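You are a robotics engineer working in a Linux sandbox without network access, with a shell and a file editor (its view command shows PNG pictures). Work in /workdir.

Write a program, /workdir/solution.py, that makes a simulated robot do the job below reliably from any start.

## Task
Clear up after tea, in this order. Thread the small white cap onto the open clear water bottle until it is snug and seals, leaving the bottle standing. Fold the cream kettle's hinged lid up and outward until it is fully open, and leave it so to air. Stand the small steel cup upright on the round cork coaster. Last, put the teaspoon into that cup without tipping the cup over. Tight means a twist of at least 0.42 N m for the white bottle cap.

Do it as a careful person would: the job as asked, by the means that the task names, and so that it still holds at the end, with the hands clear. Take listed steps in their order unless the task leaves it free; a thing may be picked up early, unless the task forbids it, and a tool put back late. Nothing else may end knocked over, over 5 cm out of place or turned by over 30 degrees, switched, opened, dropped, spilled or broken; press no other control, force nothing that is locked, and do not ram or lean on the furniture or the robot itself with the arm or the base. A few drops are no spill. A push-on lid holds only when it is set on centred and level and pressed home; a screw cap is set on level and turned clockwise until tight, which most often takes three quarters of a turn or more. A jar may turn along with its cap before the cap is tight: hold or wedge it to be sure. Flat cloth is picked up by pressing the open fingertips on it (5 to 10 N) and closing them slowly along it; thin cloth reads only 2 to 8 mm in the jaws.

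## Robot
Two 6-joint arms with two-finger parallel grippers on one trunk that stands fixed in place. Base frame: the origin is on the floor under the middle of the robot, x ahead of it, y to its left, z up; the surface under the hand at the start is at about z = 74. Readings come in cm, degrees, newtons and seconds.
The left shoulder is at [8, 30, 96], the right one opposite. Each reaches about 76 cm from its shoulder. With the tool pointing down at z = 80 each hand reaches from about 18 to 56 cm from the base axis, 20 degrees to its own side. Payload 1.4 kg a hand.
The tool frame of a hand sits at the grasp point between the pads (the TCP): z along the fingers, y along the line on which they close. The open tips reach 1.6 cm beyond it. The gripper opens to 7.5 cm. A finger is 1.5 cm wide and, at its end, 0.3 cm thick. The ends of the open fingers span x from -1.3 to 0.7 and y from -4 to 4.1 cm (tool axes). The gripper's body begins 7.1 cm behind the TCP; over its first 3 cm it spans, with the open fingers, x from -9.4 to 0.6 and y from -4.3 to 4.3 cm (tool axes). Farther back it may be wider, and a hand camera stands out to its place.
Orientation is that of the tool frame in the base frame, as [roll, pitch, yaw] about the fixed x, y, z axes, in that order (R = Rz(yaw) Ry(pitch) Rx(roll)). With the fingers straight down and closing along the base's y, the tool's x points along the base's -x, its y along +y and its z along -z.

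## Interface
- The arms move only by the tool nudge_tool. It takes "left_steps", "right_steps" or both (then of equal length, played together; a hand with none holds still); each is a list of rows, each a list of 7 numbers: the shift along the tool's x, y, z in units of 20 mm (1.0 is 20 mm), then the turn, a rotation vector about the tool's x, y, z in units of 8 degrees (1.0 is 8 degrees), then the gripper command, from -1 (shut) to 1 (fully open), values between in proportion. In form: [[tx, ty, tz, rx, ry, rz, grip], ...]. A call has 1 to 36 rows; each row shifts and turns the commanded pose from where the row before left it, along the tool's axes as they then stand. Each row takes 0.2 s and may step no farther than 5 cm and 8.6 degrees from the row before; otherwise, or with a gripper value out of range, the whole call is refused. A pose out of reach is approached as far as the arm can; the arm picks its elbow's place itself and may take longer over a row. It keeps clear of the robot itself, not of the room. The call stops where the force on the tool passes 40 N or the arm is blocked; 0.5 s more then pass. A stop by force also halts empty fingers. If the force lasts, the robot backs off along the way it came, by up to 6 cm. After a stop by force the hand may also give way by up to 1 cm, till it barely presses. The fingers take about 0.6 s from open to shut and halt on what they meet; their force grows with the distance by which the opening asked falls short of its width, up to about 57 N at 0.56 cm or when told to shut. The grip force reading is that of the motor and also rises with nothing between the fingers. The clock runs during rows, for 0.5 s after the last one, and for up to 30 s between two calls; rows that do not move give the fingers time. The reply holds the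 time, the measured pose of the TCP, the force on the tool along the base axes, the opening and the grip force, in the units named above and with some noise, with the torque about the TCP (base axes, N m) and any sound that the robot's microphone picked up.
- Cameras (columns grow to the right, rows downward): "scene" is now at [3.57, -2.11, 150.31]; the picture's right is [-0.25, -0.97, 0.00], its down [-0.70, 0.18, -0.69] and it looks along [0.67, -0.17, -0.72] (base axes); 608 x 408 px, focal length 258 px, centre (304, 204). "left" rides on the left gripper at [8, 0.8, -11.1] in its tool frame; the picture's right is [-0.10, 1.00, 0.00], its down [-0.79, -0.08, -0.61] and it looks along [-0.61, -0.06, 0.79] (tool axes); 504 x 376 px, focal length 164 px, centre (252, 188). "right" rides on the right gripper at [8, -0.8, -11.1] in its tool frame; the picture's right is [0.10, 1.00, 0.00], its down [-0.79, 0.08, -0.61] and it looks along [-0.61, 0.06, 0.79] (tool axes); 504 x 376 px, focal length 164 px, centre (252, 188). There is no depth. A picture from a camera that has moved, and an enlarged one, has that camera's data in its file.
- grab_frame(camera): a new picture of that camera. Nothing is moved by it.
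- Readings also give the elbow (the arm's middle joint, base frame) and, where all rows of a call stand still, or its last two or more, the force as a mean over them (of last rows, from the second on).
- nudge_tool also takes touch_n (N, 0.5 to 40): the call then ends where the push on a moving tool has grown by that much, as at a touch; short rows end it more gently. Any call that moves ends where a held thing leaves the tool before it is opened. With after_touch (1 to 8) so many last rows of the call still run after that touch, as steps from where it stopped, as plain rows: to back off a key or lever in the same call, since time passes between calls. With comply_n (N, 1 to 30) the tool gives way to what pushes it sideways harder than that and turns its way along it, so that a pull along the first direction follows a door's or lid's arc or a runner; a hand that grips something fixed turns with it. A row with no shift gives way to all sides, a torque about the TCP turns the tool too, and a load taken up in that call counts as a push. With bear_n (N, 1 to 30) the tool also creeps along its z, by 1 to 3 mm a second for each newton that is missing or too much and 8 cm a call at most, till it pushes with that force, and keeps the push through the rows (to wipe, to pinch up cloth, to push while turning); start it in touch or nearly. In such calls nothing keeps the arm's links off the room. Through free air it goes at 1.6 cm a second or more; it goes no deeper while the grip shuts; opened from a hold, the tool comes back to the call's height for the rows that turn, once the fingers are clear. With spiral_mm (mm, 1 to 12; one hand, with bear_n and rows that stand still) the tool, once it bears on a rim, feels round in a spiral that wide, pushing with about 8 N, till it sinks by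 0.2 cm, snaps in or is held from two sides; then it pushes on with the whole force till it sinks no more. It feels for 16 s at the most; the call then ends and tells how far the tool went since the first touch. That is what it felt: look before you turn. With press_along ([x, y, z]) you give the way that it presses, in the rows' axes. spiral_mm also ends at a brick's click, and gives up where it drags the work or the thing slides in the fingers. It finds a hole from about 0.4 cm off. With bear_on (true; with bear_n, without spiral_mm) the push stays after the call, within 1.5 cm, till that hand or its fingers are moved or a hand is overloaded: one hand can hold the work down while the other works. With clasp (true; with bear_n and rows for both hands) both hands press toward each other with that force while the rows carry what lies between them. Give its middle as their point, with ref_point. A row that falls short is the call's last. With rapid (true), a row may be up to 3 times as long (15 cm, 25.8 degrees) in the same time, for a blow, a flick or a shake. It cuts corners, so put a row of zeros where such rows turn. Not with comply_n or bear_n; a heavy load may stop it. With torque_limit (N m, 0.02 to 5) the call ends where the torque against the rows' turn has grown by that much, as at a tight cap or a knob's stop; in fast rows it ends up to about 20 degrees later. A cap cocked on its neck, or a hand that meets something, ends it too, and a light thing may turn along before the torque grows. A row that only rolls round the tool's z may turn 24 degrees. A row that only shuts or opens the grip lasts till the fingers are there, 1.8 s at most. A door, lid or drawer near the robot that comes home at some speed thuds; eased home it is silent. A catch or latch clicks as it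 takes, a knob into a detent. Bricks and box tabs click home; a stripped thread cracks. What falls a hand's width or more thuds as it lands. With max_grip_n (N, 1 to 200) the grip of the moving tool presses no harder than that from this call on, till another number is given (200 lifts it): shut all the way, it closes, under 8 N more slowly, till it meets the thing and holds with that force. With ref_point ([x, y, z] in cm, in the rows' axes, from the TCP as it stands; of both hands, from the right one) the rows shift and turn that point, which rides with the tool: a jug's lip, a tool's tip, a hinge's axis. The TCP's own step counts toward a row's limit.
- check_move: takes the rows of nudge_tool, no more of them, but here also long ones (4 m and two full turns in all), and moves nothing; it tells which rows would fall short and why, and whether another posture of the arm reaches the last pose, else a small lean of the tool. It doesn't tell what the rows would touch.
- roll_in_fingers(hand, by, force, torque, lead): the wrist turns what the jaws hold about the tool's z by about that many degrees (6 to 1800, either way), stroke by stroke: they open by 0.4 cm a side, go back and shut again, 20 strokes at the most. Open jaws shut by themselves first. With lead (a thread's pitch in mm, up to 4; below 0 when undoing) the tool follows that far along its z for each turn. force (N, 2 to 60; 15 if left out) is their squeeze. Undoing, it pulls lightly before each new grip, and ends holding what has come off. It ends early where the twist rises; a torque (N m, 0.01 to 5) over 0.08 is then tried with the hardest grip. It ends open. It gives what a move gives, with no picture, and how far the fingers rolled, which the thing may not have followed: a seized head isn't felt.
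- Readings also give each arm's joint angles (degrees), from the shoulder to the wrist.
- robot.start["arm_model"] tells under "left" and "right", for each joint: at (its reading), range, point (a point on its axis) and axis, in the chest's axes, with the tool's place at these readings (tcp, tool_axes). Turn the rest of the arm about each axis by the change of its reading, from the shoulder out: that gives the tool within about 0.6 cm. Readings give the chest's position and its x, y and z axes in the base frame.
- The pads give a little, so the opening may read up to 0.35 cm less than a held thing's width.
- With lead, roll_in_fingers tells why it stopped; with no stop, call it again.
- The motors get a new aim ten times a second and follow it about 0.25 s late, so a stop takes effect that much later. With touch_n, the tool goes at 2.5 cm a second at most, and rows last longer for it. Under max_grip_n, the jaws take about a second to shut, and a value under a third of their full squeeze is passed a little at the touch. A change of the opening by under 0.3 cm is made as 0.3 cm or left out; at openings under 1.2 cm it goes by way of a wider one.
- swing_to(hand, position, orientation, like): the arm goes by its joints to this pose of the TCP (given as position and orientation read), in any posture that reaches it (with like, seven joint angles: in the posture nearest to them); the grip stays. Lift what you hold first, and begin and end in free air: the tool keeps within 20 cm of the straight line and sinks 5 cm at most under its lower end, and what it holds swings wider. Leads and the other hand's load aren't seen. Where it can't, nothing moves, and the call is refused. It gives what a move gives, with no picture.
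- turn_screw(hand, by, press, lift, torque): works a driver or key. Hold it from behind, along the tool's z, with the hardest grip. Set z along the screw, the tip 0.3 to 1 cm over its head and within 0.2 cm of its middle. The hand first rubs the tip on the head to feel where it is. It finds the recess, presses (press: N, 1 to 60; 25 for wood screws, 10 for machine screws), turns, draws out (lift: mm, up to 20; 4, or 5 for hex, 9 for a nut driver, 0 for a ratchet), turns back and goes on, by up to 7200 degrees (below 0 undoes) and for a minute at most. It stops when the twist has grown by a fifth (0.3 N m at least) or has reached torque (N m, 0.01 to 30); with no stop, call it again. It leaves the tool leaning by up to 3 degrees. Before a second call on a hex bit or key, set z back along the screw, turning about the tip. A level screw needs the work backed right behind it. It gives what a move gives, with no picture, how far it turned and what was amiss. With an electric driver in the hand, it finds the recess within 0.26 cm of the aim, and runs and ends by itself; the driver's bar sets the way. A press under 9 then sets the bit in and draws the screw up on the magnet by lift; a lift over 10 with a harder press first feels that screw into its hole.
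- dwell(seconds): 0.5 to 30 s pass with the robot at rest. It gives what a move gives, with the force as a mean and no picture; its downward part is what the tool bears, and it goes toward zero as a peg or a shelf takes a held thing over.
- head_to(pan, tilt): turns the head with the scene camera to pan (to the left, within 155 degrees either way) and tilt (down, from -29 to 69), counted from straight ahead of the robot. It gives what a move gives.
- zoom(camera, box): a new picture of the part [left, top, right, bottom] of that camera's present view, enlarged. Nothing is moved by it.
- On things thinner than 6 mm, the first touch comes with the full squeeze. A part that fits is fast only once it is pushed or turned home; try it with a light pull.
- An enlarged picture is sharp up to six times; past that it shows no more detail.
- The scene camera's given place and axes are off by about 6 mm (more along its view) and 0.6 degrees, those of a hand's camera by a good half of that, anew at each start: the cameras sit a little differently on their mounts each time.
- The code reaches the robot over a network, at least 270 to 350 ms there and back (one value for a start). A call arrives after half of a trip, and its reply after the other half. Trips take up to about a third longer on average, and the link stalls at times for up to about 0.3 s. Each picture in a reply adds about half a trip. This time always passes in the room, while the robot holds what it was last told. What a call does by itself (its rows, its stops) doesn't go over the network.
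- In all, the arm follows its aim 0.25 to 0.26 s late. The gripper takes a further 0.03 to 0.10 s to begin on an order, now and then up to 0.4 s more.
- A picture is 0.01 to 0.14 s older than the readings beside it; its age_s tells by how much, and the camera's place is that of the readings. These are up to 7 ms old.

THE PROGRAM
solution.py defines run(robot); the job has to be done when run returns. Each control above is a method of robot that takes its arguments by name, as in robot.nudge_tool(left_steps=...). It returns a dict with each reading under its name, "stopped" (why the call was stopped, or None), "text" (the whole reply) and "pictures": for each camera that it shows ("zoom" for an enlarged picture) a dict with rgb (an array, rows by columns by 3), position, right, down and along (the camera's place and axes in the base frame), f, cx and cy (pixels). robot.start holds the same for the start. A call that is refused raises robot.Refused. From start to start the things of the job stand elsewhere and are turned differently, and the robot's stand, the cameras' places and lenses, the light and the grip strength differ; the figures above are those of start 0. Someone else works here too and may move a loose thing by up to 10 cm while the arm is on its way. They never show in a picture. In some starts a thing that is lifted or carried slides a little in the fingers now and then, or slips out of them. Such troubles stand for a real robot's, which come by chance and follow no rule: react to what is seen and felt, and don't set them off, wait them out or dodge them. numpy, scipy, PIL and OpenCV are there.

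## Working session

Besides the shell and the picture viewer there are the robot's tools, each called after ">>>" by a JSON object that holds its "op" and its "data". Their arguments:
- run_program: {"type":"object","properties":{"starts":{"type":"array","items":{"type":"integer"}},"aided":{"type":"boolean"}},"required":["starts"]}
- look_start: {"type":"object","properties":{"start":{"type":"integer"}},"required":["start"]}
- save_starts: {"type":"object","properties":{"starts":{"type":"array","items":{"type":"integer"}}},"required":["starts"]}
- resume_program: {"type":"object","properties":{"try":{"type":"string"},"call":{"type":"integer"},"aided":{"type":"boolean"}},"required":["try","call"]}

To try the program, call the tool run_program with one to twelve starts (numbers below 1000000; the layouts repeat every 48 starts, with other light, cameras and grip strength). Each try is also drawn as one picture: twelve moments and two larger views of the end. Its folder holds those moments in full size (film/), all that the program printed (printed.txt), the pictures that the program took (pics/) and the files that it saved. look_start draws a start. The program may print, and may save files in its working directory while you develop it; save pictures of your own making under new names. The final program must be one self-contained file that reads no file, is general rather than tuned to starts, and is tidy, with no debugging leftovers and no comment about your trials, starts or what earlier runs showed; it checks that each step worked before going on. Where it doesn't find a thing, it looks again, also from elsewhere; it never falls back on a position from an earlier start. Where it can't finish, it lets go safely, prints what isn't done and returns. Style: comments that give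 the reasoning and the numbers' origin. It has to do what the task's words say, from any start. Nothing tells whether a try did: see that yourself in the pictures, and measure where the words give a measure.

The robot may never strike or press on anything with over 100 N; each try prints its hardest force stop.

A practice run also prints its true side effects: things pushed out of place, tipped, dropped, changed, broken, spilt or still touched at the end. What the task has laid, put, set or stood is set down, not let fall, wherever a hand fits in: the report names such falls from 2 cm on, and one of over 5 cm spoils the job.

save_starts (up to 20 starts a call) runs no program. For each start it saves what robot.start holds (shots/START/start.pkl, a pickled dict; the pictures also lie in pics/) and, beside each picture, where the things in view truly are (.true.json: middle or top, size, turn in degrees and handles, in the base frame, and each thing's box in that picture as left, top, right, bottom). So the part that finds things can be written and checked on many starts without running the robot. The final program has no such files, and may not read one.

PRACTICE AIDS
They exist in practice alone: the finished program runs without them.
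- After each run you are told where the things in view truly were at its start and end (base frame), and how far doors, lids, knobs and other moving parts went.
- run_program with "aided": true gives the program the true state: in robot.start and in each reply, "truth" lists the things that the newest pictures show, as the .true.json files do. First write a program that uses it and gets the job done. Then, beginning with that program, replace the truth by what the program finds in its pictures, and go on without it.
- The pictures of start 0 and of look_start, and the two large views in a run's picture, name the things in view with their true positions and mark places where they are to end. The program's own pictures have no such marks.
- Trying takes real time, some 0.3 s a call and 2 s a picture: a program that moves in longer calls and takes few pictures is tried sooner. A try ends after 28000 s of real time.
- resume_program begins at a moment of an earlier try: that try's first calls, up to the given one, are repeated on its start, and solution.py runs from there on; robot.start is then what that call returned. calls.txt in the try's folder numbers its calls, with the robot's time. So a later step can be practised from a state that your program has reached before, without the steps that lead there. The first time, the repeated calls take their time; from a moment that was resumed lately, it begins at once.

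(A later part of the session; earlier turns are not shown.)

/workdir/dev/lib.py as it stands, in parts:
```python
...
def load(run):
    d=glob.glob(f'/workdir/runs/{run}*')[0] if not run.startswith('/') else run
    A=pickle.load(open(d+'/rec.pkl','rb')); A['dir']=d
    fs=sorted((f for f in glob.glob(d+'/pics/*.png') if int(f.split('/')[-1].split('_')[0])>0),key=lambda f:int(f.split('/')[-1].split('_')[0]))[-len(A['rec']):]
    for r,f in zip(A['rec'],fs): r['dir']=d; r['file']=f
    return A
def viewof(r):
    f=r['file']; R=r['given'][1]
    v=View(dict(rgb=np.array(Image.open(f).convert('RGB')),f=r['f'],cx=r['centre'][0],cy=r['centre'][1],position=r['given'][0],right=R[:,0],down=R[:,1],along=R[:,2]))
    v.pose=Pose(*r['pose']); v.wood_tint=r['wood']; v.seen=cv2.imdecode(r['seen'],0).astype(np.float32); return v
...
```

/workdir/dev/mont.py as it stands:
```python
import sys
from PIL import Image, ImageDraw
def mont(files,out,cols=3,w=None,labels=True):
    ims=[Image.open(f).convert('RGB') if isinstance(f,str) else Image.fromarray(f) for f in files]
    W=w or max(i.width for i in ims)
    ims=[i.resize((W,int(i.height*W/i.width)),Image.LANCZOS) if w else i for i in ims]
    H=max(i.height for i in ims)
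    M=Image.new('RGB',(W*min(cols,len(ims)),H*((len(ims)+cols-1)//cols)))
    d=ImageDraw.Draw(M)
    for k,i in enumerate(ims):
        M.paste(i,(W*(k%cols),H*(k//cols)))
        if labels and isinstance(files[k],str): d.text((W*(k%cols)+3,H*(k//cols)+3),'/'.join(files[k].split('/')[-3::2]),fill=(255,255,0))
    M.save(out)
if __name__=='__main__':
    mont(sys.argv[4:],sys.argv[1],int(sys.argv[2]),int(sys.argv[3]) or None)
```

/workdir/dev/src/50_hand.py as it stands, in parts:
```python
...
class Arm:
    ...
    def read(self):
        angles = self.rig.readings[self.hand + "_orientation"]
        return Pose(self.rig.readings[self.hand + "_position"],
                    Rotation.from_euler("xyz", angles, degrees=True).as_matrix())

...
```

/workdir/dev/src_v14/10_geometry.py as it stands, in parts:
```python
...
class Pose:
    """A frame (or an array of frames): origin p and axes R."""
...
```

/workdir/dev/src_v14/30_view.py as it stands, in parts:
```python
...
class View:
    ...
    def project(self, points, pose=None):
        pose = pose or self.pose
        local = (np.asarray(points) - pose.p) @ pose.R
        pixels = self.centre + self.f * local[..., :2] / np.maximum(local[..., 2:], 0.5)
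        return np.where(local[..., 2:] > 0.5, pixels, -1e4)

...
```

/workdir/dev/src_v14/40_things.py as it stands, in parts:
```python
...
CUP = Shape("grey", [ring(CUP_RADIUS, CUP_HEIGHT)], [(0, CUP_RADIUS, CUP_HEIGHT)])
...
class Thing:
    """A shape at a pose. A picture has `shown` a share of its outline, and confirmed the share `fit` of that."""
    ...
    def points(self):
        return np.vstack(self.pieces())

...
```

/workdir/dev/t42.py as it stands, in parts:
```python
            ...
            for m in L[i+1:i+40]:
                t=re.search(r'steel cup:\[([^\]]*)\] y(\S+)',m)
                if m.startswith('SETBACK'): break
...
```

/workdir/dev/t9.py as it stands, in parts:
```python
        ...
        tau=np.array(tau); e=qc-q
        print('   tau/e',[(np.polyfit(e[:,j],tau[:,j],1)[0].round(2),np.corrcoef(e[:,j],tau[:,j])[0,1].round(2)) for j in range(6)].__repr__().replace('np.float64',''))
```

>>> {"op": "run_program", "data": {"starts": [136,40,35,32,26,145], "aided": true}}

```text
start 136: the program ran to its end; ended at 473 s after 301 calls; force stops 0; side effects: none; picture: runs/070_start136/film.png
truly, at the start (base frame, cm): water bottle middle [37.3, 11.7, 82.9], turned 165.0 degrees; kettle lid middle [61.7, -9.9, 93.9], turned to -0.0 degrees (shut 0.0, open 82.0); steel cup middle [53.6, -36.6, 76.6], turned -75.0 degrees; coaster middle [44.1, -6.8, 74.3], turned -121.0 degrees; teaspoon middle [34.4, -10.0, 74.7], turned -90.0 degrees; white bottle cap middle [51.4, 16.0, 74.8], turned -180.0 degrees; kettle switch middle [66.9, -19.7, 76.2], turned to -0.0 degrees (shut 0.0, open 14.0); kettle middle [64.5, -10.0, 83.8], turned 0.0 degrees; battery middle [65.5, -56.0, 74.5], turned 90.0 degrees; battery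 middle [68.0, -56.0, 74.5], turned -100.0 degrees; wipe pack lid middle [79.5, 36.5, 79.0], turned to -0.0 degrees (shut 0.0, open 150.0); wet wipe pack middle [79.5, 36.5, 76.6], turned 112.0 degrees; used battery box middle [63.0, -65.5, 76.2], turned -180.0 degrees
truly, at the end (base frame, cm): water bottle middle [37.5, 11.8, 82.9], turned 165.0 degrees; kettle lid middle [66.7, -10.0, 99.6], turned to 81.9 degrees (shut 0.0, open 82.0); steel cup middle [42.9, -6.8, 77.2], turned -58.0 degrees; coaster middle [44.1, -6.8, 74.3], turned -121.0 degrees; teaspoon middle [43.8, -4.0, 79.4], turned -107.0 degrees; white bottle cap middle [37.5, 11.8, 91.3], turned 121.0 degrees
truly, parts that move: kettle lid turns from 0 (shut) to 82 (open) degrees: -0 at the start, -0 to 82 on the way, 81.9 at the end; kettle switch turns from 0 (shut) to 14 (open) degrees: -0 at the start, -0 to -0 on the way, 0 at the end; wipe pack lid turns from 0 (shut) to 150 (open) degrees: -0 at the start, -0 to -0 on the way, -0 at the end
All is done.

start 40: the program ran to its end; ended at 523 s after 367 calls; force stops 0; side effects: none; picture: runs/070_start40/film.png
truly, at the start (base frame, cm): water bottle middle [37.3, 11.7, 82.9], turned 165.0 degrees; kettle lid middle [61.7, -9.9, 93.9], turned to -0.0 degrees (shut 0.0, open 82.0); steel cup middle [53.6, -36.6, 76.6], turned -75.0 degrees; coaster middle [44.1, -6.8, 74.3], turned -121.0 degrees; teaspoon middle [34.4, -10.0, 74.7], turned -90.0 degrees; white bottle cap middle [51.4, 16.0, 74.8], turned -180.0 degrees; kettle switch middle [66.9, -19.7, 76.2], turned to -0.0 degrees (shut 0.0, open 14.0); kettle middle [64.5, -10.0, 83.8], turned 0.0 degrees; battery middle [65.5, -56.0, 74.5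], turned 90.0 degrees; battery middle [68.0, -56.0, 74.5], turned -100.0 degrees; wipe pack lid middle [79.5, 36.5, 79.0], turned to -0.0 degrees (shut 0.0, open 150.0); wet wipe pack middle [79.5, 36.5, 76.6], turned 112.0 degrees; used battery box middle [63.0, -65.5, 76.2], turned -180.0 degrees
truly, at the end (base frame, cm): water bottle middle [37.4, 11.8, 82.9], turned 165.0 degrees; kettle lid middle [66.6, -10.0, 99.6], turned to 81.8 degrees (shut 0.0, open 82.0); steel cup middle [43.4, -6.7, 77.2], turned -31.0 degrees; coaster middle [44.1, -6.8, 74.3], turned -121.0 degrees; teaspoon middle [44.3, -3.9, 79.4], turned -107.0 degrees; white bottle cap middle [37.4, 11.8, 91.3], turned 124.0 degrees
truly, parts that move: kettle lid turns from 0 (shut) to 82 (open) degrees: -0 at the start, -0 to 82 on the way, 81.8 at the end; kettle switch turns from 0 (shut) to 14 (open) degrees: -0 at the start, -0 to -0 on the way, 0 at the end; wipe pack lid turns from 0 (shut) to 150 (open) degrees: -0 at the start, -0 to -0 on the way, -0 at the end
Setback: the cup isn't where it was.
Setback: the spoon slipped out of the fingers.
All is done.

start 35: the program ran to its end; ended at 487 s after 336 calls; force stops 0; side effects: none; picture: runs/070_start35/film.png
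truly, at the start (base frame, cm): water bottle middle [26.9, 10.5, 82.9], turned 85.0 degrees; kettle lid middle [56.3, -6.3, 93.9], turned to -0.0 degrees (shut 0.0, open 82.0); steel cup middle [36.1, -22.3, 76.6], turned -117.0 degrees; coaster middle [39.2, 4.3, 74.3], turned -93.0 degrees; teaspoon middle [25.3, -10.2, 74.7], turned 40.0 degrees; white bottle cap middle [46.0, 19.6, 74.8], turned -180.0 degrees; kettle switch middle [61.5, -16.1, 76.2], turned to -0.0 degrees (shut 0.0, open 14.0); kettle middle [59.1, -6.4, 83.8], turned 0.0 degrees; wipe pack lid middle [69.5, 36.5, 79.0], turned to -0.0 degrees (shut 0.0, open 150.0); wet wipe pack middle [69.5, 36.5, 76.6], turned 112.0 degrees; battery middle [55.5, -56.0, 74.5], turned 90.0 degrees; battery middle [58.0, -56.0, 74.5], turned -100.0 degrees; drying cloth middle [72.9, -42.2, 74.1], its own corners [[83.5, -26.3, 74.2], [57.9, -31.3, 74.5], [62.7, -57.2, 74.1], [88.2, -52.1, 74.3]], 100% lying open; used battery box middle [53.0, -65.5, 76.2], turned -180.0 degrees
truly, at the end (base frame, cm): water bottle middle [26.8, 10.8, 82.9], turned 88.0 degrees; kettle lid middle [60.9, -6.3, 99.6], turned to 81.9 degrees (shut 0.0, open 82.0); steel cup middle [38.5, 4.2, 77.2], turned -116.0 degrees; coaster middle [39.2, 4.3, 74.3], turned -93.0 degrees; teaspoon middle [37.4, 1.5, 79.4], turned 74.0 degrees; white bottle cap middle [26.8, 10.8, 91.3], turned 80.0 degrees; battery middle [55.5, -56.0, 74.5], turned 90.0 degrees; battery middle [58.0, -56.0, 74.5], turned -100.0 degrees; used battery box middle [53.0, -65.5, 76.2], turned -180.0 degrees
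truly, parts that move: kettle lid turns from 0 (shut) to 82 (open) degrees: -0 at the start, -0 to 82 on the way, 81.9 at the end; kettle switch turns from 0 (shut) to 14 (open) degrees: -0 at the start, -0 to -0 on the way, 0 at the end; wipe pack lid turns from 0 (shut) to 150 (open) degrees: -0 at the start, -0 to -0 on the way, -0 at the end
Setback: the cup isn't where it was.
All is done.

start 32: the program ran to its end; ended at 528 s after 350 calls; force stops 0; side effects: none; picture: runs/070_start32/film.png
truly, at the start (base frame, cm): water bottle middle [61.9, 10.6, 82.9], turned -61.0 degrees; kettle lid middle [71.6, -4.9, 93.9], turned to -0.0 degrees (shut 0.0, open 82.0); steel cup middle [50.7, -29.4, 76.6], turned -151.0 degrees; coaster middle [52.8, -3.5, 74.3], turned -170.0 degrees; teaspoon middle [42.8, -9.5, 74.7], turned -92.0 degrees; white bottle cap middle [61.3, 21.0, 74.8], turned -180.0 degrees; used battery box middle [63.0, -60.5, 76.2], turned -180.0 degrees; kettle switch middle [76.8, -14.7, 76.2], turned to -0.0 degrees (shut 0.0, open 14.0); wipe pack lid middle [79.5, 41.5, 79.0], turned to -0.0 degrees (shut 0.0, open 150.0); kettle middle [74.4, -5.0, 83.8], turned 0.0 degrees; wet wipe pack middle [79.5, 41.5, 76.6], turned 112.0 degrees
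truly, at the end (base frame, cm): water bottle middle [62.0, 10.6, 82.9], turned -62.0 degrees; kettle lid middle [76.3, -4.8, 99.6], turned to 81.8 degrees (shut 0.0, open 82.0); steel cup middle [52.5, -3.5, 77.2], turned -150.0 degrees; coaster middle [52.8, -3.5, 74.3], turned -169.0 degrees; teaspoon middle [52.6, -0.6, 79.4], turned -94.0 degrees; white bottle cap middle [62.0, 10.6, 91.3], turned 140.0 degrees
truly, parts that move: kettle lid turns from 0 (shut) to 82 (open) degrees: -0 at the start, -0 to 82 on the way, 81.8 at the end; kettle switch turns from 0 (shut) to 14 (open) degrees: -0 at the start, -0 to -0 on the way, 0 at the end; wipe pack lid turns from 0 (shut) to 150 (open) degrees: -0 at the start, -0 to -0 on the way, -0 at the end
Setback: the cup isn't where it was.
All is done.

start 26: the program ran to its end; ended at 474 s after 300 calls; force stops 0; side effects: none; picture: runs/070_start26/film.png
truly, at the start (base frame, cm): water bottle middle [35.4, 8.2, 82.9], turned 2.0 degrees; kettle lid middle [64.7, -4.9, 93.9], turned to -0.0 degrees (shut 0.0, open 82.0); steel cup middle [45.0, -28.5, 76.6], turned -35.0 degrees; coaster middle [47.6, 4.0, 74.3], turned -134.0 degrees; teaspoon middle [36.2, -9.6, 74.7], turned -77.0 degrees; white bottle cap middle [54.4, 21.0, 74.8], turned -180.0 degrees; battery middle [60.5, -51.0, 74.5], turned 90.0 degrees; battery middle [63.0, -51.0, 74.5], turned -100.0 degrees; kettle switch middle [69.9, -14.7, 76.2], turned to -0.0 degrees (shut 0.0, open 14.0); wipe pack lid middle [74.5, 41.5, 79.0], turned to -0.0 degrees (shut 0.0, open 150.0); used battery box middle [58.0, -60.5, 76.2], turned -180.0 degrees; kettle middle [67.5, -5.0, 83.8], turned 0.0 degrees; wet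 wipe pack middle [74.5, 41.5, 76.6], turned 112.0 degrees; drying cloth middle [77.9, -37.2, 74.1], its own corners [[88.5, -21.3, 74.2], [62.9, -26.3, 74.5], [67.7, -52.2, 74.1], [93.2, -47.1, 74.3]], 100% lying open
truly, at the end (base frame, cm): water bottle middle [35.4, 8.3, 82.9], turned 0.0 degrees; kettle lid middle [69.3, -4.7, 99.6], turned to 81.9 degrees (shut 0.0, open 82.0); steel cup middle [47.0, 3.8, 77.2], turned -34.0 degrees; coaster middle [47.6, 4.0, 74.3], turned -134.0 degrees; teaspoon middle [47.6, 6.7, 79.5], turned -108.0 degrees; white bottle cap middle [35.4, 8.3, 91.3], turned 66.0 degrees; battery middle [60.5, -51.0, 74.5], turned 90.0 degrees; used battery box middle [58.0, -60.5, 76.2], turned -180.0 degrees; battery middle [63.0, -51.0, 74.5], turned -100.0 degrees
truly, parts that move: kettle lid turns from 0 (shut) to 82 (open) degrees: -0 at the start, -0 to 82 on the way, 81.9 at the end; kettle switch turns from 0 (shut) to 14 (open) degrees: -0 at the start, -0 to -0 on the way, 0 at the end; wipe pack lid turns from 0 (shut) to 150 (open) degrees: -0 at the start, -0 to -0 on the way, -0 at the end
All is done.

start 145: the program ran to its end; ended at 529 s after 335 calls; force stops 0; side effects: none; picture: runs/070_start145/film.png
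truly, at the start (base frame, cm): water bottle middle [44.0, 25.1, 82.9], turned -85.0 degrees; kettle lid middle [64.3, 0.1, 93.9], turned to -0.0 degrees (shut 0.0, open 82.0); steel cup middle [52.7, -17.5, 76.6], turned -128.0 degrees; coaster middle [44.1, 5.0, 74.3], turned -13.0 degrees; teaspoon middle [29.6, -0.5, 74.7], turned -108.0 degrees; battery middle [55.5, -46.0, 74.5], turned 90.0 degrees; white bottle cap middle [54.0, 26.0, 74.8], turned -180.0 degrees; battery middle [58.0, -46.0, 74.5], turned -100.0 degrees; used battery box middle [53.0, -55.5, 76.2], turned -180.0 degrees; drying cloth middle [72.9, -32.2, 74.1], its own corners [[83.5, -16.3, 74.2], [57.9, -21.3, 74.5], [62.7, -47.2, 74.1], [88.2, -42.1, 74.3]], 100% lying open; kettle switch middle [69.5, -9.7, 76.2], turned to -0.0 degrees (shut 0.0, open 14.0); kettle middle [67.1, 0.0, 83.8], turned 0.0 degrees; wipe pack lid middle [69.5, 46.5, 79.0], turned to -0.0 degrees (shut 0.0, open 150.0); wet wipe pack middle [69.5, 46.5, 76.6], turned 112.0 degrees
truly, at the end (base frame, cm): water bottle middle [44.1, 25.2, 82.9], turned -82.0 degrees; kettle lid middle [69.0, -0.3, 99.6], turned to 81.9 degrees (shut 0.0, open 82.0); steel cup middle [43.7, 4.9, 77.2], turned -130.0 degrees; coaster middle [44.1, 5.0, 74.3], turned -13.0 degrees; teaspoon middle [46.3, 6.2, 79.4], turned -152.0 degrees; white bottle cap middle [44.1, 25.2, 91.3], turned 114.0 degrees; battery middle [55.5, -46.0, 74.5], turned 90.0 degrees; used battery box middle [53.0, -55.5, 76.2], turned -180.0 degrees; battery middle [58.0, -46.0, 74.5], turned -100.0 degrees
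truly, parts that move: kettle lid turns from 0 (shut) to 82 (open) degrees: -0 at the start, -0 to 82 on the way, 81.9 at the end; kettle switch turns from 0 (shut) to 14 (open) degrees: -0 at the start, -0 to -0 on the way, 0 at the end; wipe pack lid turns from 0 (shut) to 150 (open) degrees: -0 at the start, -0 to -0 on the way, -0 at the end
Setback: the spoon slipped out of the fingers.
All is done.
```

```bash
cd /workdir && for d in runs/070_*; do echo "== $d"; grep -E "^(cup plan|again cup|again coaster|in hand cup|spot cup (right|left))|max_grip_n': 25" $d/log.txt | sed 's/np.float64//g; s/steel cup://; s/  */ /g' | cut -c1-170 | head -14; done; cat dev/src/90_debug.py
```

```text
== runs/070_start136
cup plan right 30.0 0.0 1.0 15.0 2.85
again cup right [ 55.17 -36.74 74. ] [ 54.92 -36.71 74. ] 0.75 0.85 [53.6, -36.6, 76.6] y-75.0 t0
again cup right [ 54.92 -36.71 74. ] [ 55.02 -36.71 74. ] 0.85 0.79 [53.6, -36.6, 76.6] y-75.0 t0
 #249 402.2 r n=1 [ 52.57 -34.05 78.48] F [0.4, -0.9, 0.7] T [-0.04, -0.05, 0.04] g 0.59 27.3 {'max_grip_n': 25} 
in hand cup 0.58 [(0.93), (0.93)] 0.52 [-1.18 0.24 0.53 -0. -3.15 0. ] [ 55.61 -36.07 76.05] [53.3, -36.1, 79.1] y-71.0 t2
again coaster right [45.12 -6.52 74. ] [44.97 -6.6 74. ] 1.0 0.51 coaster:[44.1, -6.8, 74.3] y-121.0 t0
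in hand cup 0.58 [(0.96), (0.94)] 0.54 [ 0.34 0.04 0.29 0. 2.38 -0. ] [44.73 -6.59 77.26] [43.3, -6.7, 80.6] y-56.0 t4
spot cup right [43.88 -6.48 74.6 ] 0.95 0.88 [42.9, -6.8, 77.2] y-58.0 t0
 #280 446.6 r n=1 [35.21 -6.94 75.53] F [0.3, 0.9, 2.4] T [0.1, 0.01, -0.03] g 0.74 42.8 {'max_grip_n': 25} 
again cup right [43.95 -6.52 74.6 ] [43.83 -6.37 74.6 ] 0.9 0.21 [42.9, -6.8, 77.2] y-58.0 t0
again cup scene [43.95 -6.52 74.6 ] [43.89 -6.52 74.6 ] 1.0 0.7 [42.9, -6.8, 77.2] y-58.0 t0
== runs/070_start145
cup plan right -30.0 0.0 -1.0 0.0 2.36
again cup right [ 53.46 -17.49 74. ] [ 53.44 -17.48 74. ] 0.92 0.86 [52.7, -17.5, 76.6] y-128.0 t0
again cup right [ 53.44 -17.48 74. ] [ 53.46 -17.49 74. ] 0.96 0.79 [52.7, -17.5, 76.6] y-128.0 t0
 #247 407.1 r n=1 [ 50.89 -20.02 78.54] F [-4.0, -0.8, 3.0] T [0.01, -0.15, 0.06] g 0.65 45.1 {'max_grip_n': 25} 
in hand cup 0.61 [(1.0), (1.0)] 0.53 [-0.4 -0.07 0.12 -0. -0.09 -0. ] [ 53.61 -17.57 76.29] [52.5, -17.7, 79.0] y-131.0 t3
again coaster right [44.63 5.24 74. ] [44.58 5.2 74. ] 1.0 0.52 coaster:[44.1, 5.0, 74.3] y-13.0 t0
in hand cup 0.58 [(1.0), (1.0)] 0.54 [ 0.47 0.04 0.05 -0. 3.84 0. ] [44.07 5.3 77.3 ] [43.3, 4.9, 80.1] y-130.0 t6
spot cup right [44.23 5.09 74.6 ] 0.97 0.88 [43.6, 4.9, 77.2] y-130.0 t0
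 #282 456.0 r n=1 [30.89 2.63 75.49] F [-2.8, -3.1, 3.1] T [0.0, 0.0, 0.02] g 0.71 48.0 {'max_grip_n': 25} 
 #315 500.6 l n=1 [36.13 10.44 75.75] F [-2.2, 0.7, 4.0] T [0.13, 0.01, -0.03] g 0.71 22.3 {'max_grip_n': 25} 
again cup left [44.24 5.17 74.6 ] [44.37 5.16 74.6 ] 0.97 0.34 [43.6, 4.9, 77.2] y-130.0 t0
== runs/070_start26
cup plan right 0.0 15.0 -1.0 0.0 2.31
again cup right [ 44.97 -29.34 74. ] [ 44.95 -29.33 74. ] 1.0 0.93 [45.0, -28.5, 76.6] y-35.0 t0
again cup right [ 44.95 -29.33 74. ] [ 44.97 -29.25 74. ] 1.0 0.83 [45.0, -28.5, 76.6] y-35.0 t0
 #247 398.7 r n=1 [ 44.08 -32.7 78.52] F [-3.7, 1.3, 0.8] T [0.04, -0.01, 0.01] g 0.49 25.2 {'max_grip_n': 25} 
in hand cup 0.49 [(1.0), (0.95)] 0.57 [-0.04 -0.05 0.14 0. -0.69 0. ] [ 44.72 -29.08 76.57] [44.7, -28.4, 79.1] y-34.0 t1
again coaster right [47.85 3.53 74. ] [47.71 3.47 74. ] 0.99 0.59 coaster:[47.6, 4.0, 74.3] y-134.0 t0
in hand cup 0.49 [(1.0), (1.0)] 0.58 [-0.11 -0.03 -0.04 0. -1.41 0. ] [47.86 3.34 77.35] [47.5, 3.8, 79.9] y-35.0 t0
spot cup right [47.22 3.36 74.6 ] 1.0 0.87 [47.0, 3.8, 77.2] y-34.0 t0
 #281 445.9 r n=1 [35.56 -7.45 75.54] F [-4.0, -3.4, 2.5] T [-0.01, -0.05, 0.04] g 0.67 51.3 {'max_grip_n': 25} 
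again cup right [47.27 3.38 74.6 ] [47.12 3.52 74.6 ] 1.0 0.3 [47.0, 3.8, 77.2] y-34.0 t0
== runs/070_start32
cup plan right -60.0 0.0 -1.0 0.0 2.85
again cup right [ 50.99 -29.38 74. ] [ 51.3 -29.23 74. ] 0.01 0.88 [42.2, -24.2, 76.6] y-151.0 t0
again cup scene [ 50.99 -29.38 74. ] [ 50.99 -29.38 74. ] 0.0 0.65 [42.2, -24.2, 76.6] y-151.0 t0
spot cup right [ 51.01 -28.64 74. ] 0.03 0.88 [42.2, -24.2, 76.6] y-151.0 t0
cup plan right -60.0 0.0 -1.0 0.0 2.85
again cup right [ 42.38 -24.16 74. ] [ 42.36 -24.19 74. ] 1.0 0.85 [42.2, -24.2, 76.6] y-151.0 t0
again cup right [ 42.36 -24.19 74. ] [ 42.38 -24.19 74. ] 1.0 0.8 [42.2, -24.2, 76.6] y-151.0 t0
 #300 461.1 r n=1 [ 38.76 -25.21 78.56] F [-0.6, 0.1, 2.6] T [-0.06, -0.14, -0.07] g 0.61 26.8 {'max_grip_n': 25} 
in hand cup 0.57 [(1.0), (1.0)] 0.56 [-0.07 -0.03 0.25 -0. 0.41 0. ] [ 42.35 -24.29 76.74] [41.9, -24.2, 79.5] y-149.0 t2
again coaster right [52.98 -3.15 74. ] [52.9 -3.22 74. ] 1.0 0.54 coaster:[52.8, -3.5, 74.3] y-170.0 t0
in hand cup 0.57 [(0.96), (0.96)] 0.57 [ 0.22 0. 0.11 -0. 1.92 -0. ] [52.93 -2.96 77.52] [52.5, -3.3, 80.4] y-149.0 t2
spot cup right [52.68 -3.26 74.6 ] 0.99 0.86 [52.5, -3.5, 77.2] y-150.0 t0
 #331 501.4 r n=1 [43.09 -6.86 75.6 ] F [-0.9, -1.3, 2.7] T [-0.04, -0.01, 0.0] g 0.65 43.1 {'max_grip_n': 25} 
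again cup right [52.72 -3.18 74.6 ] [52.57 -2.96 74.6 ] 1.0 0.4 [52.5, -3.5, 77.2] y-150.0 t0
== runs/070_start35
cup plan right -15.0 0.0 -1.0 0.0 2.37
again cup right [ 36.27 -22.31 74. ] [ 36.77 -22.58 74. ] 0.21 0.84 [35.0, -29.8, 76.6] y-116.0 t0
again cup scene [ 36.27 -22.31 74. ] [ 36.47 -22.54 74. ] 0.1 0.88 [35.0, -29.8, 76.6] y-116.0 t0
spot cup right [ 36.77 -22.59 74. ] 0.17 0.84 [35.0, -29.8, 76.6] y-116.0 t0
cup plan right -15.0 0.0 -1.0 0.0 2.38
again cup right [ 35.17 -29.9 74. ] [ 35.18 -29.8 74. ] 1.0 0.85 [35.0, -29.8, 76.6] y-116.0 t0
again cup right [ 35.18 -29.8 74. ] [ 35.18 -29.83 74. ] 1.0 0.8 [35.0, -29.8, 76.6] y-116.0 t0
 #267 393.9 r n=1 [ 33.17 -32.98 78.45] F [0.5, -0.8, 1.1] T [0.03, -0.18, 0.0] g 0.65 39.5 {'max_grip_n': 25} 
in hand cup 0.63 [(1.0), (1.0)] 0.56 [-0.39 -0.11 0.36 -0. -1.03 0. ] [ 35.55 -29.93 76.54] [34.8, -30.2, 79.5] y-116.0 t2
again coaster right [39.23 4.64 74. ] [39.07 4.54 74. ] 1.0 0.55 coaster:[39.2, 4.3, 74.3] y-93.0 t0
in hand cup 0.59 [(1.0), (1.0)] 0.55 [ 0.41 0.04 -0.12 -0. 3.81 -0. ] [39.01 4.62 77.62] [38.8, 4.1, 80.6] y-114.0 t6
spot cup right [38.58 4.46 74.6 ] 1.0 0.89 [38.5, 4.2, 77.2] y-116.0 t0
 #317 459.3 l n=1 [ 23.49 -11.54 76.14] F [-0.3, -0.1, -0.2] T [0.01, 0.01, -0.01] g 0.63 40.6 {'max_grip_n': 25} 
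again cup left [38.58 4.49 74.6 ] [38.2 4.55 74.6 ] 0.81 0.33 [38.5, 4.2, 77.2] y-116.0 t0
== runs/070_start40
cup plan right 30.0 0.0 1.0 15.0 2.85
again cup right [ 55.11 -36.7 74. ] [ 56.55 -34.57 74. ] 0.08 0.8 [48.8, -34.7, 76.6] y-76.0 t0
again cup scene [ 55.11 -36.7 74. ] [ 55.11 -36.7 74. ] 0.0 0.67 [48.8, -34.7, 76.6] y-76.0 t0
spot cup right [ 56.56 -34.94 74. ] 0.08 0.8 [48.8, -34.7, 76.6] y-76.0 t0
cup plan right 0.0 0.0 1.0 45.0 2.85
again cup right [ 50.18 -34.72 74. ] [ 50.12 -34.68 74. ] 1.0 0.85 [48.8, -34.7, 76.6] y-76.0 t0
again cup right [ 50.12 -34.68 74. ] [ 50.12 -34.65 74. ] 1.0 0.8 [48.8, -34.7, 76.6] y-76.0 t0
 #281 415.6 r n=1 [ 49.04 -30.96 78.22] F [-1.4, 0.4, 0.6] T [0.0, -0.07, -0.04] g 0.62 47.6 {'max_grip_n': 25} 
in hand cup 0.62 [(1.0), (1.0)] 0.54 [-0.62 0.2 0.46 -0. -2.68 -0. ] [ 50.77 -34.39 76.38] [48.9, -34.2, 79.4] y-76.0 t1
again coaster right [45.3 -6.46 74. ] [45.21 -6.56 74. ] 1.0 0.48 coaster:[44.1, -6.8, 74.3] y-121.0 t0
in hand cup 0.62 [(1.0), (1.0)] 0.55 [0.37 0.02 0.19 0. 3.9 0. ] [44.84 -6.91 77.1 ] [43.5, -6.9, 80.3] y-31.0 t4
spot cup right [44.55 -6.33 74.6 ] 1.0 0.87 [43.4, -6.7, 77.2] y-31.0 t0
 #314 458.5 r n=1 [35.34 -6.96 75.23] F [2.5, 2.7, 2.3] T [0.08, -0.12, 0.05] g 0.7 43.4 {'max_grip_n': 25} 
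 #346 499.0 r n=1 [35.22 -6.93 75.28] F [0.3, 1.0, 1.3] T [0.04, 0.02, 0.0] g 0.7 44.6 {'max_grip_n': 25} 

# ---- dev only
import pickle as _pk, time as _time
_LOG = open('log.txt', 'w'); _REC = []; _TRUTH = {}; _STATE = {'n': 0, 'rig': None}
np.set_printoptions(suppress=True, linewidth=170, precision=2)
def log(*a): print(*[round(float(x), 2) if isinstance(x, (float, np.floating)) else x for x in a], file=_LOG, flush=True)
_call, _picture, _init = Rig.call, Rig.picture, Rig.__init__
def _dinit(self, robot):
    _STATE['rig'] = self
    for t in robot.start.get('truth', []): _TRUTH[t['name']] = t
    _init(self, robot)
def _dcall(self, name, **k):
    r = _call(self, name, **k); _STATE['n'] += 1
    for t in r.get('truth', []): _TRUTH[t['name']] = t
    if 'left_position' in r:
        for h in ('left', 'right'):
            if h + '_steps' in k or k.get('hand') == h:
                extra = '|'.join(l for l in r['text'].split('\n') if not l.startswith(('left_', 'right_', 'chest', 'head', 'time', 'left joints', 'right joints')))
                P = self.arms[h].pose
                log(f"  #{_STATE['n']} {r['time_s']} {h[0]} n={len(k.get(h + '_steps', []))}", P.p, 'F', r[h + '_force'], 'T', r[h + '_ft_torque'], 'g', r[h + '_finger_gap'], r[h + '_finger_force'], {a: b for a, b in k.items() if not a.endswith('_steps')} or '', extra[:330])
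    return r
def _dpicture(self, camera, box=None):
    v = _picture(self, camera, box)
    import sys
    fr = sys._getframe(1); names = []
    while fr and len(names) < 6: names.append(fr.f_code.co_name); fr = fr.f_back
    _close()
    _REC.append(dict(n=_STATE['n'], cam=camera, view=v, by=names, truth=dict(_TRUTH), zoom=box is not None,
                     arms={h: (a.pose.p, a.pose.R, a.gap, a.q) for h, a in self.arms.items()}))
    return v
def _close():
    if _REC and 'view' in _REC[-1]:
        d = _REC[-1]; v = d.pop('view')
        d.update(f=v.f, centre=v.centre, pose=(v.pose.p, v.pose.R), given=(v.given.p, v.given.R), wood=v.wood_tint, seen=cv2.imencode('.png', np.uint8(v.seen))[1])
Rig.call, Rig.picture, Rig.__init__ = _dcall, _dpicture, _dinit
_fitted=Thing.fitted
def _dfitted(self,v,*a,**k):
    t=_fitted(self,v,*a,**k); d=_REC[-1]
    if d.get('view') is v and t.fit > d.get('fit', -1) + 0.1:
        p,n,o,_=t.edges(v,0.25,k.get('any_edge',False) or t.shape.any_edge); d['draw']=(v.project(p),v.project((p+n*o[:,None])[o<9])); d['note']=f'{t.fit:.2f} {t.shown:.2f}'; d['thing']=(t.p,t.pose.R); d['fit']=t.fit; d['guess']=(self.p,self.pose.R)
        d['name']=[n for n,s in SHAPES.items() if s is t.shape or (n=='kettle' and t.shape in (OPEN_KETTLE,KETTLE)) or (n=='spoon' and t.shape is LEANING_SPOON) or (n=='bottle' and t.shape is CAPPED_BOTTLE)][0]
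    return t
Thing.fitted=_dfitted
def dump():
    _close(); rig = _STATE['rig']
    _pk.dump(dict(rec=_REC, errors={h: a.errors for h, a in rig.arms.items()}, head=rig.head_error, chart=rig.chart and [np.float16(c) for c in rig.chart]), open('rec.pkl', 'wb'))
def tr(*names): return ' '.join(f"{n}:{_TRUTH[n]['centre']} y{_TRUTH[n].get('yaw')} t{_TRUTH[n].get('tilt')}" for n in names if n in _TRUTH)
NAMES={'kettle':'kettle','bottle':'water bottle','coaster':'coaster','cup':'steel cup','spoon':'teaspoon','cap':'white bottle cap'}
_run = run
def run(robot):
    try: _run(robot)
    finally: dump()
```

```bash
cd /workdir && ls dev/*.py dev/*.sh | tr '\n' ' '; sed -n 1,200p dev/src/30_view.py
```

```text
dev/an1.py dev/an2.py dev/an3.py dev/ba.py dev/base.py dev/bench.py dev/build.sh dev/col.py dev/e1.py dev/e10.py dev/e2.py dev/e3.py dev/e30.py dev/e4.py dev/e5.py dev/e6.py dev/e7.py dev/e8.py dev/e9.py dev/ed.py dev/fake.py dev/final_v10.py dev/final_v13.py dev/final_v14.py dev/fits.py dev/lib.py dev/lint.py dev/mkset.py dev/mont.py dev/pick.py dev/reg.py dev/sh.py dev/sum.sh dev/t1.py dev/t10.py dev/t11.py dev/t12.py dev/t13.py dev/t14.py dev/t15.py dev/t16.py dev/t17.py dev/t18.py dev/t2.py dev/t3.py dev/t30.py dev/t31.py dev/t32.py dev/t33.py dev/t34.py dev/t35.py dev/t36.py dev/t37.py dev/t4.py dev/t40.py dev/t41.py dev/t42.py dev/t43.py dev/t44.py dev/t45.py dev/t46.py dev/t47.py dev/t48.py dev/t49.py dev/t5.py dev/t50.py dev/t6.py dev/t60.py dev/t61.py dev/t62.py dev/t63.py dev/t64.py dev/t65.py dev/t66.py dev/t67.py dev/t68.py dev/t69.py dev/t7.py dev/t70.py dev/t71.py dev/t8.py dev/t9.py dev/tab.py dev/x40.py dev/x41.py dev/x42.py dev/x43.py dev/x44.py dev/x50.py dev/x51.py dev/x52.py dev/x53.py dev/x54.py dev/x55.py dev/x56.py dev/x57.py dev/x58.py # notes (dev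 only)


# ---------------------------------------------------------------------------- pictures

# What a hand covers in a picture (tool axes; a finger's y counts outward from its pad).
FINGER_OUTLINE = np.array([[0.5, -0.15, 1.9], [0.5, 0.55, 1.9], [-1.2, -0.15, 1.6], [-5.5, -0.15, -5.0],
                           [0.7, -0.15, -7.0], [0.7, 3.4, -6.5], [0.7, 3.4, -8.5]])
PALM_OUTLINE = np.array([[x, y, z] for x in (0.7, -9.6) for y in (-6.0, 6.0) for z in (-6.9, -14.0)])


class View:
    """A picture with its camera pose (axes: right, down, along)."""

    def __init__(self, picture):
        self.rgb = np.asarray(picture["rgb"])
        self.f = picture["f"]
        self.centre = np.array([picture["cx"], picture["cy"]])
        axes = np.column_stack([picture["right"], picture["down"], picture["along"]])
        self.given = self.pose = Pose(picture["position"], Rotation.from_matrix(axes).as_matrix())
        self.size = np.array(self.rgb.shape[1::-1])
        self.seen = np.ones(self.rgb.shape[:2], np.float32)  # 0 where the robot is in the way
        # Ratios of the colours don't change in shadow; the 6 tames the grain in dark places.
        log = np.log(cv2.GaussianBlur(self.rgb.astype(np.float32), (0, 0), 0.7) + 6)
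        self.tint = np.dstack([log[..., 0] - log[..., 1], log[..., 1] - log[..., 2], log[..., 1]])
        self.pale = log[..., 2] - log[..., 0]  # every thing of the job is less red than the wood
        reddish = self.tint[(self.tint[..., 0] > 0.6) & (self.tint[..., 2] > 2.8)]
        self.wood_seen = len(reddish) > 5000
        self.wood_tint = np.median(reddish, 0) if self.wood_seen else np.array([0.85, 0.6, 3.7], np.float32)

    def project(self, points, pose=None):
        pose = pose or self.pose
        local = (np.asarray(points) - pose.p) @ pose.R
        pixels = self.centre + self.f * local[..., :2] / np.maximum(local[..., 2:], 0.5)
        return np.where(local[..., 2:] > 0.5, pixels, -1e4)

    def hide_balls(self, middles, radii):
        depth = (middles - self.pose.p) @ self.pose.R[:, 2]
        for pixel, radius, away in zip(self.project(middles), radii, depth):
            if away > 2 * radius and np.abs(pixel).max() < 5000:
                cv2.circle(self.seen, tuple(int(v) for v in pixel), int(1.15 * self.f * radius / away), 0, -1)

    def hide_hull(self, points):
        pixels = self.project(points)
        pixels = pixels[np.abs(pixels).max(1) < 9000]
        if len(pixels) > 2:
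            cv2.fillConvexPoly(self.seen, cv2.convexHull(pixels.astype(np.int32)), 0)

    def hide_hand(self, tool, gap):
        finger = FINGER_OUTLINE + [0, gap / 2, 0]
        for corners in (finger, finger * [1, -1, 1], PALM_OUTLINE):
            self.hide_hull(tool.at(corners))

    def edge_strength(self, pixels, any_edge):
        """How much the picture changes along rows of pixels that lead out of a thing.

        Before the table, only a change toward red counts, which leaves out shadows and glints. With
        `any_edge`, for other backgrounds, each change does, and a strong one little more than a weak one.
        """
        window = np.r_[np.ones(3), 0, -np.ones(3)][None] / 3
        paler, lighter = (cv2.filter2D(sample(image, pixels), -1, window, borderType=cv2.BORDER_REPLICATE)
                          for image in (self.pale, self.tint[..., 2]))
        return 0.4 * np.sqrt(np.hypot(paler, 0.6 * lighter)) if any_edge else paler

    @cached_property
    def colours(self):
        """How well each pixel fits each material, 0 to 1.

        Red, yellow and light are counted from the table's own colour, which takes out the camera's
        cast. Typical values: cork -0.5, -0.1, 0.8; cream -0.6, -0.3, 0.9; steel -0.7, -0.45, 0.1;
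        lid -0.8, -0.5, 0.4; bottle -0.8, -0.55, 1.1; cap -0.8, -0.55, 1.7.
        """
        red, yellow, light = np.moveaxis(self.tint - self.wood_tint, -1, 0)
        wood = ramp(red, -0.45, -0.22)
        grey = ramp(red, -0.4, -0.6) * ramp(yellow, -0.22, -0.38)
        cream = ramp(red, -0.35, -0.5) * ramp(yellow, -0.52, -0.43) * ramp(light, 0.0, 0.4)
        return {"wood": wood, "other": 1 - wood, "grey": grey, "cream": cream, "lid": (1 - wood) * (1 - cream),
                "cork": ramp(red, -0.22, -0.36) * ramp(red, -0.75, -0.62) * ramp(yellow, -0.38, -0.24),
                "dark": grey * ramp(light, 1.3, 0.8),
                "clear": grey * ramp(yellow, -0.35, -0.47) * ramp(light, 0.2, 0.6),
                "white": grey * ramp(light, 0.9, 1.4)}


def sample(image, pixels):
    """The image's values at the pixels (any shape of array), 0 outside it."""
    flat = np.asarray(pixels, np.float32).reshape(-1, 2) - 0.5
    rows = np.pad(flat, ((0, -len(flat) % 512), (0, 0))).reshape(-1, 512, 2)
    values = cv2.remap(np.asarray(image, np.float32), rows, None, cv2.INTER_LINEAR)
    return values.ravel()[:len(flat)].reshape(np.shape(pixels)[:-1])


def blur(image, sigma):
    return cv2.GaussianBlur(image, (0, 0), sigma)


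# The table top as a chart of 2.5 mm cells.
CELL = 0.25
CHART = np.stack(np.meshgrid(np.arange(12, 92, CELL), np.arange(-60, 60, CELL), [TABLE], indexing="ij"), -1)[:, :, 0]


def grain(view, pose=None):
    """The wood grain that a view shows, laid on the chart, and the cells where it shows it."""
    pixels = view.project(CHART, pose)
    bare = cv2.erode((view.colours["wood"] * view.seen > 0.5).astype(np.uint8), np.ones((3, 3), np.uint8))
    shown = (sample(bare, pixels) > 0.99).astype(np.float32)
    light = sample(np.log(view.rgb[..., :2].sum(-1, dtype=np.float32) + 10), pixels)

    def mean(values, sigma):
        return blur(values * shown, sigma) / (blur(shown, sigma) + 1e-4)

    streaks = (mean(light, 0.8) - mean(light, 3.5)) * shown
    return np.clip(streaks / (np.sqrt(mean(streaks ** 2, 6)) + 2e-3), -2.5, 2.5), shown


def match_grain(chart, view, pose, half, reach):
    """Rays of a view's camera and the table points that they show, found by correlating patches of grain."""
    known, known_shown = chart
    streaks, shown = grain(view, pose)
    box = (2 * half + 1,) * 2
    usable = (cv2.blur(shown, box) > 0.8) & (cv2.blur(known_shown, box) > 0.6)
    edge = half + reach
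    rays, points = [], []
    for i, j in np.argwhere(usable[edge:-edge:10, edge:-edge:10]) * 10 + edge:
        fit = cv2.matchTemplate(known[i - edge:i + edge + 1, j - edge:j + edge + 1],
                                streaks[i - half:i + half + 1, j - half:j + half + 1], cv2.TM_CCORR_NORMED)
        a, b = np.unravel_index(fit.argmax(), fit.shape)
        if min(a, b) > 0 and max(a, b) < 2 * reach and fit[a, b] > 0.4:
            tops = [0.5 * (v[0] - v[2]) / min(v[0] - 2 * v[1] + v[2], -1e-6)
                    for v in (fit[a - 1:a + 2, b], fit[a, b - 1:b + 2])]
            rays.append((CHART[i, j] - pose.p) @ pose.R)
            points.append(CHART[i, j] + CELL * np.array([a - reach + tops[0], b - reach + tops[1], 0]))
    return np.reshape(rays, (-1, 3)), np.reshape(points, (-1, 3))


def register(chart, view, rough):
    """A camera's true pose from the grain, with the matches that agree; None if too few do.

    `rough` is for a pose that may be off by several degrees, which is up to 6 cm on the table.
    """
    rounds = [(14, 26, (2.0, 1.0, 0.5))] * rough + [(14, 8, (0.5, 0.2)), (12, 3, (0.1,))]
    spread = np.array([2, 2, 2, 6, 6, 6]) * (1.0 if rough else 0.25)
    error = np.zeros(6)
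    for half, reach, scales in rounds:
        rays, points = match_grain(chart, view, view.pose.corrected(error), half, reach)
        if len(rays) < 25:
            return None

        def misses(e):
            return (on_table(view.pose.corrected(e), rays) - points)[:, :2]

        for scale in scales:
            error = least_squares(lambda e: np.r_[misses(e).ravel(), scale * e / spread], error,
                                  loss="cauchy", f_scale=scale).x
    good = np.linalg.norm(misses(error), axis=1) < 0.15
    if good.sum() < 25 or good.mean() < 0.5:
        return None
    return view.pose.corrected(error), rays[good], points[good]
```

```bash
cd /workdir && cat dev/sh.py dev/lib.py | head -90
```

```text
"""sh.py run first_call [last_call] : montage of the program's pictures"""
exec(open('/workdir/dev/lib.py').read())
A=load(sys.argv[1]); a=int(sys.argv[2]); b=int(sys.argv[3]) if len(sys.argv)>3 else 9999
cams=sys.argv[4].split(',') if len(sys.argv)>4 else ['left','right','scene']
ims=[]
for r in A['rec']:
    if a<=r['n']<=b and r['cam'] in cams:
        im=np.array(Image.open(r['file']).convert('RGB'))
        if 'draw' in r:
            for x in r['draw'][0]: cv2.circle(im,(int(x[0]),int(x[1])),1,(0,255,0),-1)
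            for x in r['draw'][1]: cv2.circle(im,(int(x[0]),int(x[1])),1,(0,120,255),-1)
        im=cv2.resize(im,(456,int(456*im.shape[0]/im.shape[1])),interpolation=cv2.INTER_AREA)
        cv2.putText(im,f"{r['n']} {r['cam']} {r.get('note','')}",(3,14),0,0.45,(255,255,0),1); ims.append(im)
mont(ims[:16],'/workdir/dev/v.png',4,456); print(len(ims))
"""loads the source parts into one namespace for offline tests"""
import glob,pickle,sys,time,json
import numpy as np
np.set_printoptions(suppress=True,linewidth=170,precision=2)
exec(compile(''.join(open(_f).read() for _f in sorted(glob.glob('/workdir/dev/src/[0-8]*.py'))),'src','exec'))
def log(*a): pass
def tr(*a): return ""
sys.path.insert(0,'/workdir/dev')
from mont import mont
def readpose(r,h): return Pose(r[h+'_position'],Rotation.from_euler('xyz',r[h+'_orientation'],degrees=True).as_matrix())
from PIL import Image
def load(run):
    d=glob.glob(f'/workdir/runs/{run}*')[0] if not run.startswith('/') else run
    A=pickle.load(open(d+'/rec.pkl','rb')); A['dir']=d
    fs=sorted((f for f in glob.glob(d+'/pics/*.png') if int(f.split('/')[-1].split('_')[0])>0),key=lambda f:int(f.split('/')[-1].split('_')[0]))[-len(A['rec']):]
    for r,f in zip(A['rec'],fs): r['dir']=d; r['file']=f
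    return A
def viewof(r):
    f=r['file']; R=r['given'][1]
    v=View(dict(rgb=np.array(Image.open(f).convert('RGB')),f=r['f'],cx=r['centre'][0],cy=r['centre'][1],position=r['given'][0],right=R[:,0],down=R[:,1],along=R[:,2]))
    v.pose=Pose(*r['pose']); v.wood_tint=r['wood']; v.seen=cv2.imdecode(r['seen'],0).astype(np.float32); return v
def draw(view,things,scale=1,reach=0.25,any_edge=True):
    im=cv2.resize(view.rgb,None,fx=scale,fy=scale,interpolation=cv2.INTER_CUBIC).copy()
    for t in things:
        p,n,o,_=t.edges(view,reach,any_edge)
        for a in view.project(p): cv2.circle(im,tuple(int(v) for v in a*scale),1,(0,255,0),-1)
        for a in view.project((p+n*o[:,None])[o<9]): cv2.circle(im,tuple(int(v) for v in a*scale),1,(0,120,255),-1)
    return im
NAMES={'kettle':'kettle','bottle':'water bottle','coaster':'coaster','cup':'steel cup','spoon':'teaspoon','cap':'white bottle cap'}
def truthxy(T,n):
    t=T[NAMES[n]]; c=np.array(t['centre'][:2])
    if n=='kettle': c=c-3.15*level(t['yaw'])[:2]
    return c,t['yaw']
RUNS=['009_start3']+[f'010_start{k}' for k in (49,55,58,60,63,69,76,83)]
```

```bash
cd /workdir && cat > dev/t72.py <<'E'
exec(open('/workdir/dev/lib.py').read())
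ims=[]
for run in ['070_start136','070_start26']:
    A=load(run)
    rs=[r for r in A['rec'] if r.get('name')=='cup' and r['cam']=='right' and r['zoom']]
    for r in rs[1:4]:
        im=np.array(Image.open(r['file']).convert('RGB'))
        im=cv2.resize(im,None,fx=1.3,fy=1.3,interpolation=cv2.INTER_CUBIC)
        for x in r['draw'][0]: cv2.circle(im,(int(1.3*x[0]),int(1.3*x[1])),2,(0,255,0),-1)
        v=viewof(r); g=Thing(CUP,Pose(*r['guess']))
        for x in v.project(g.points()): cv2.circle(im,(int(1.3*x[0]),int(1.3*x[1])),2,(255,0,255),-1)
        cv2.putText(im,f"{run} {r['n']} {r['by'][1:3]} {r.get('note','')}",(3,14),0,0.5,(255,255,0),1); ims.append(im)
mont(ims,'/workdir/dev/v.png',3,640)
E
python3 dev/t72.py
```

```text
(no output)
```

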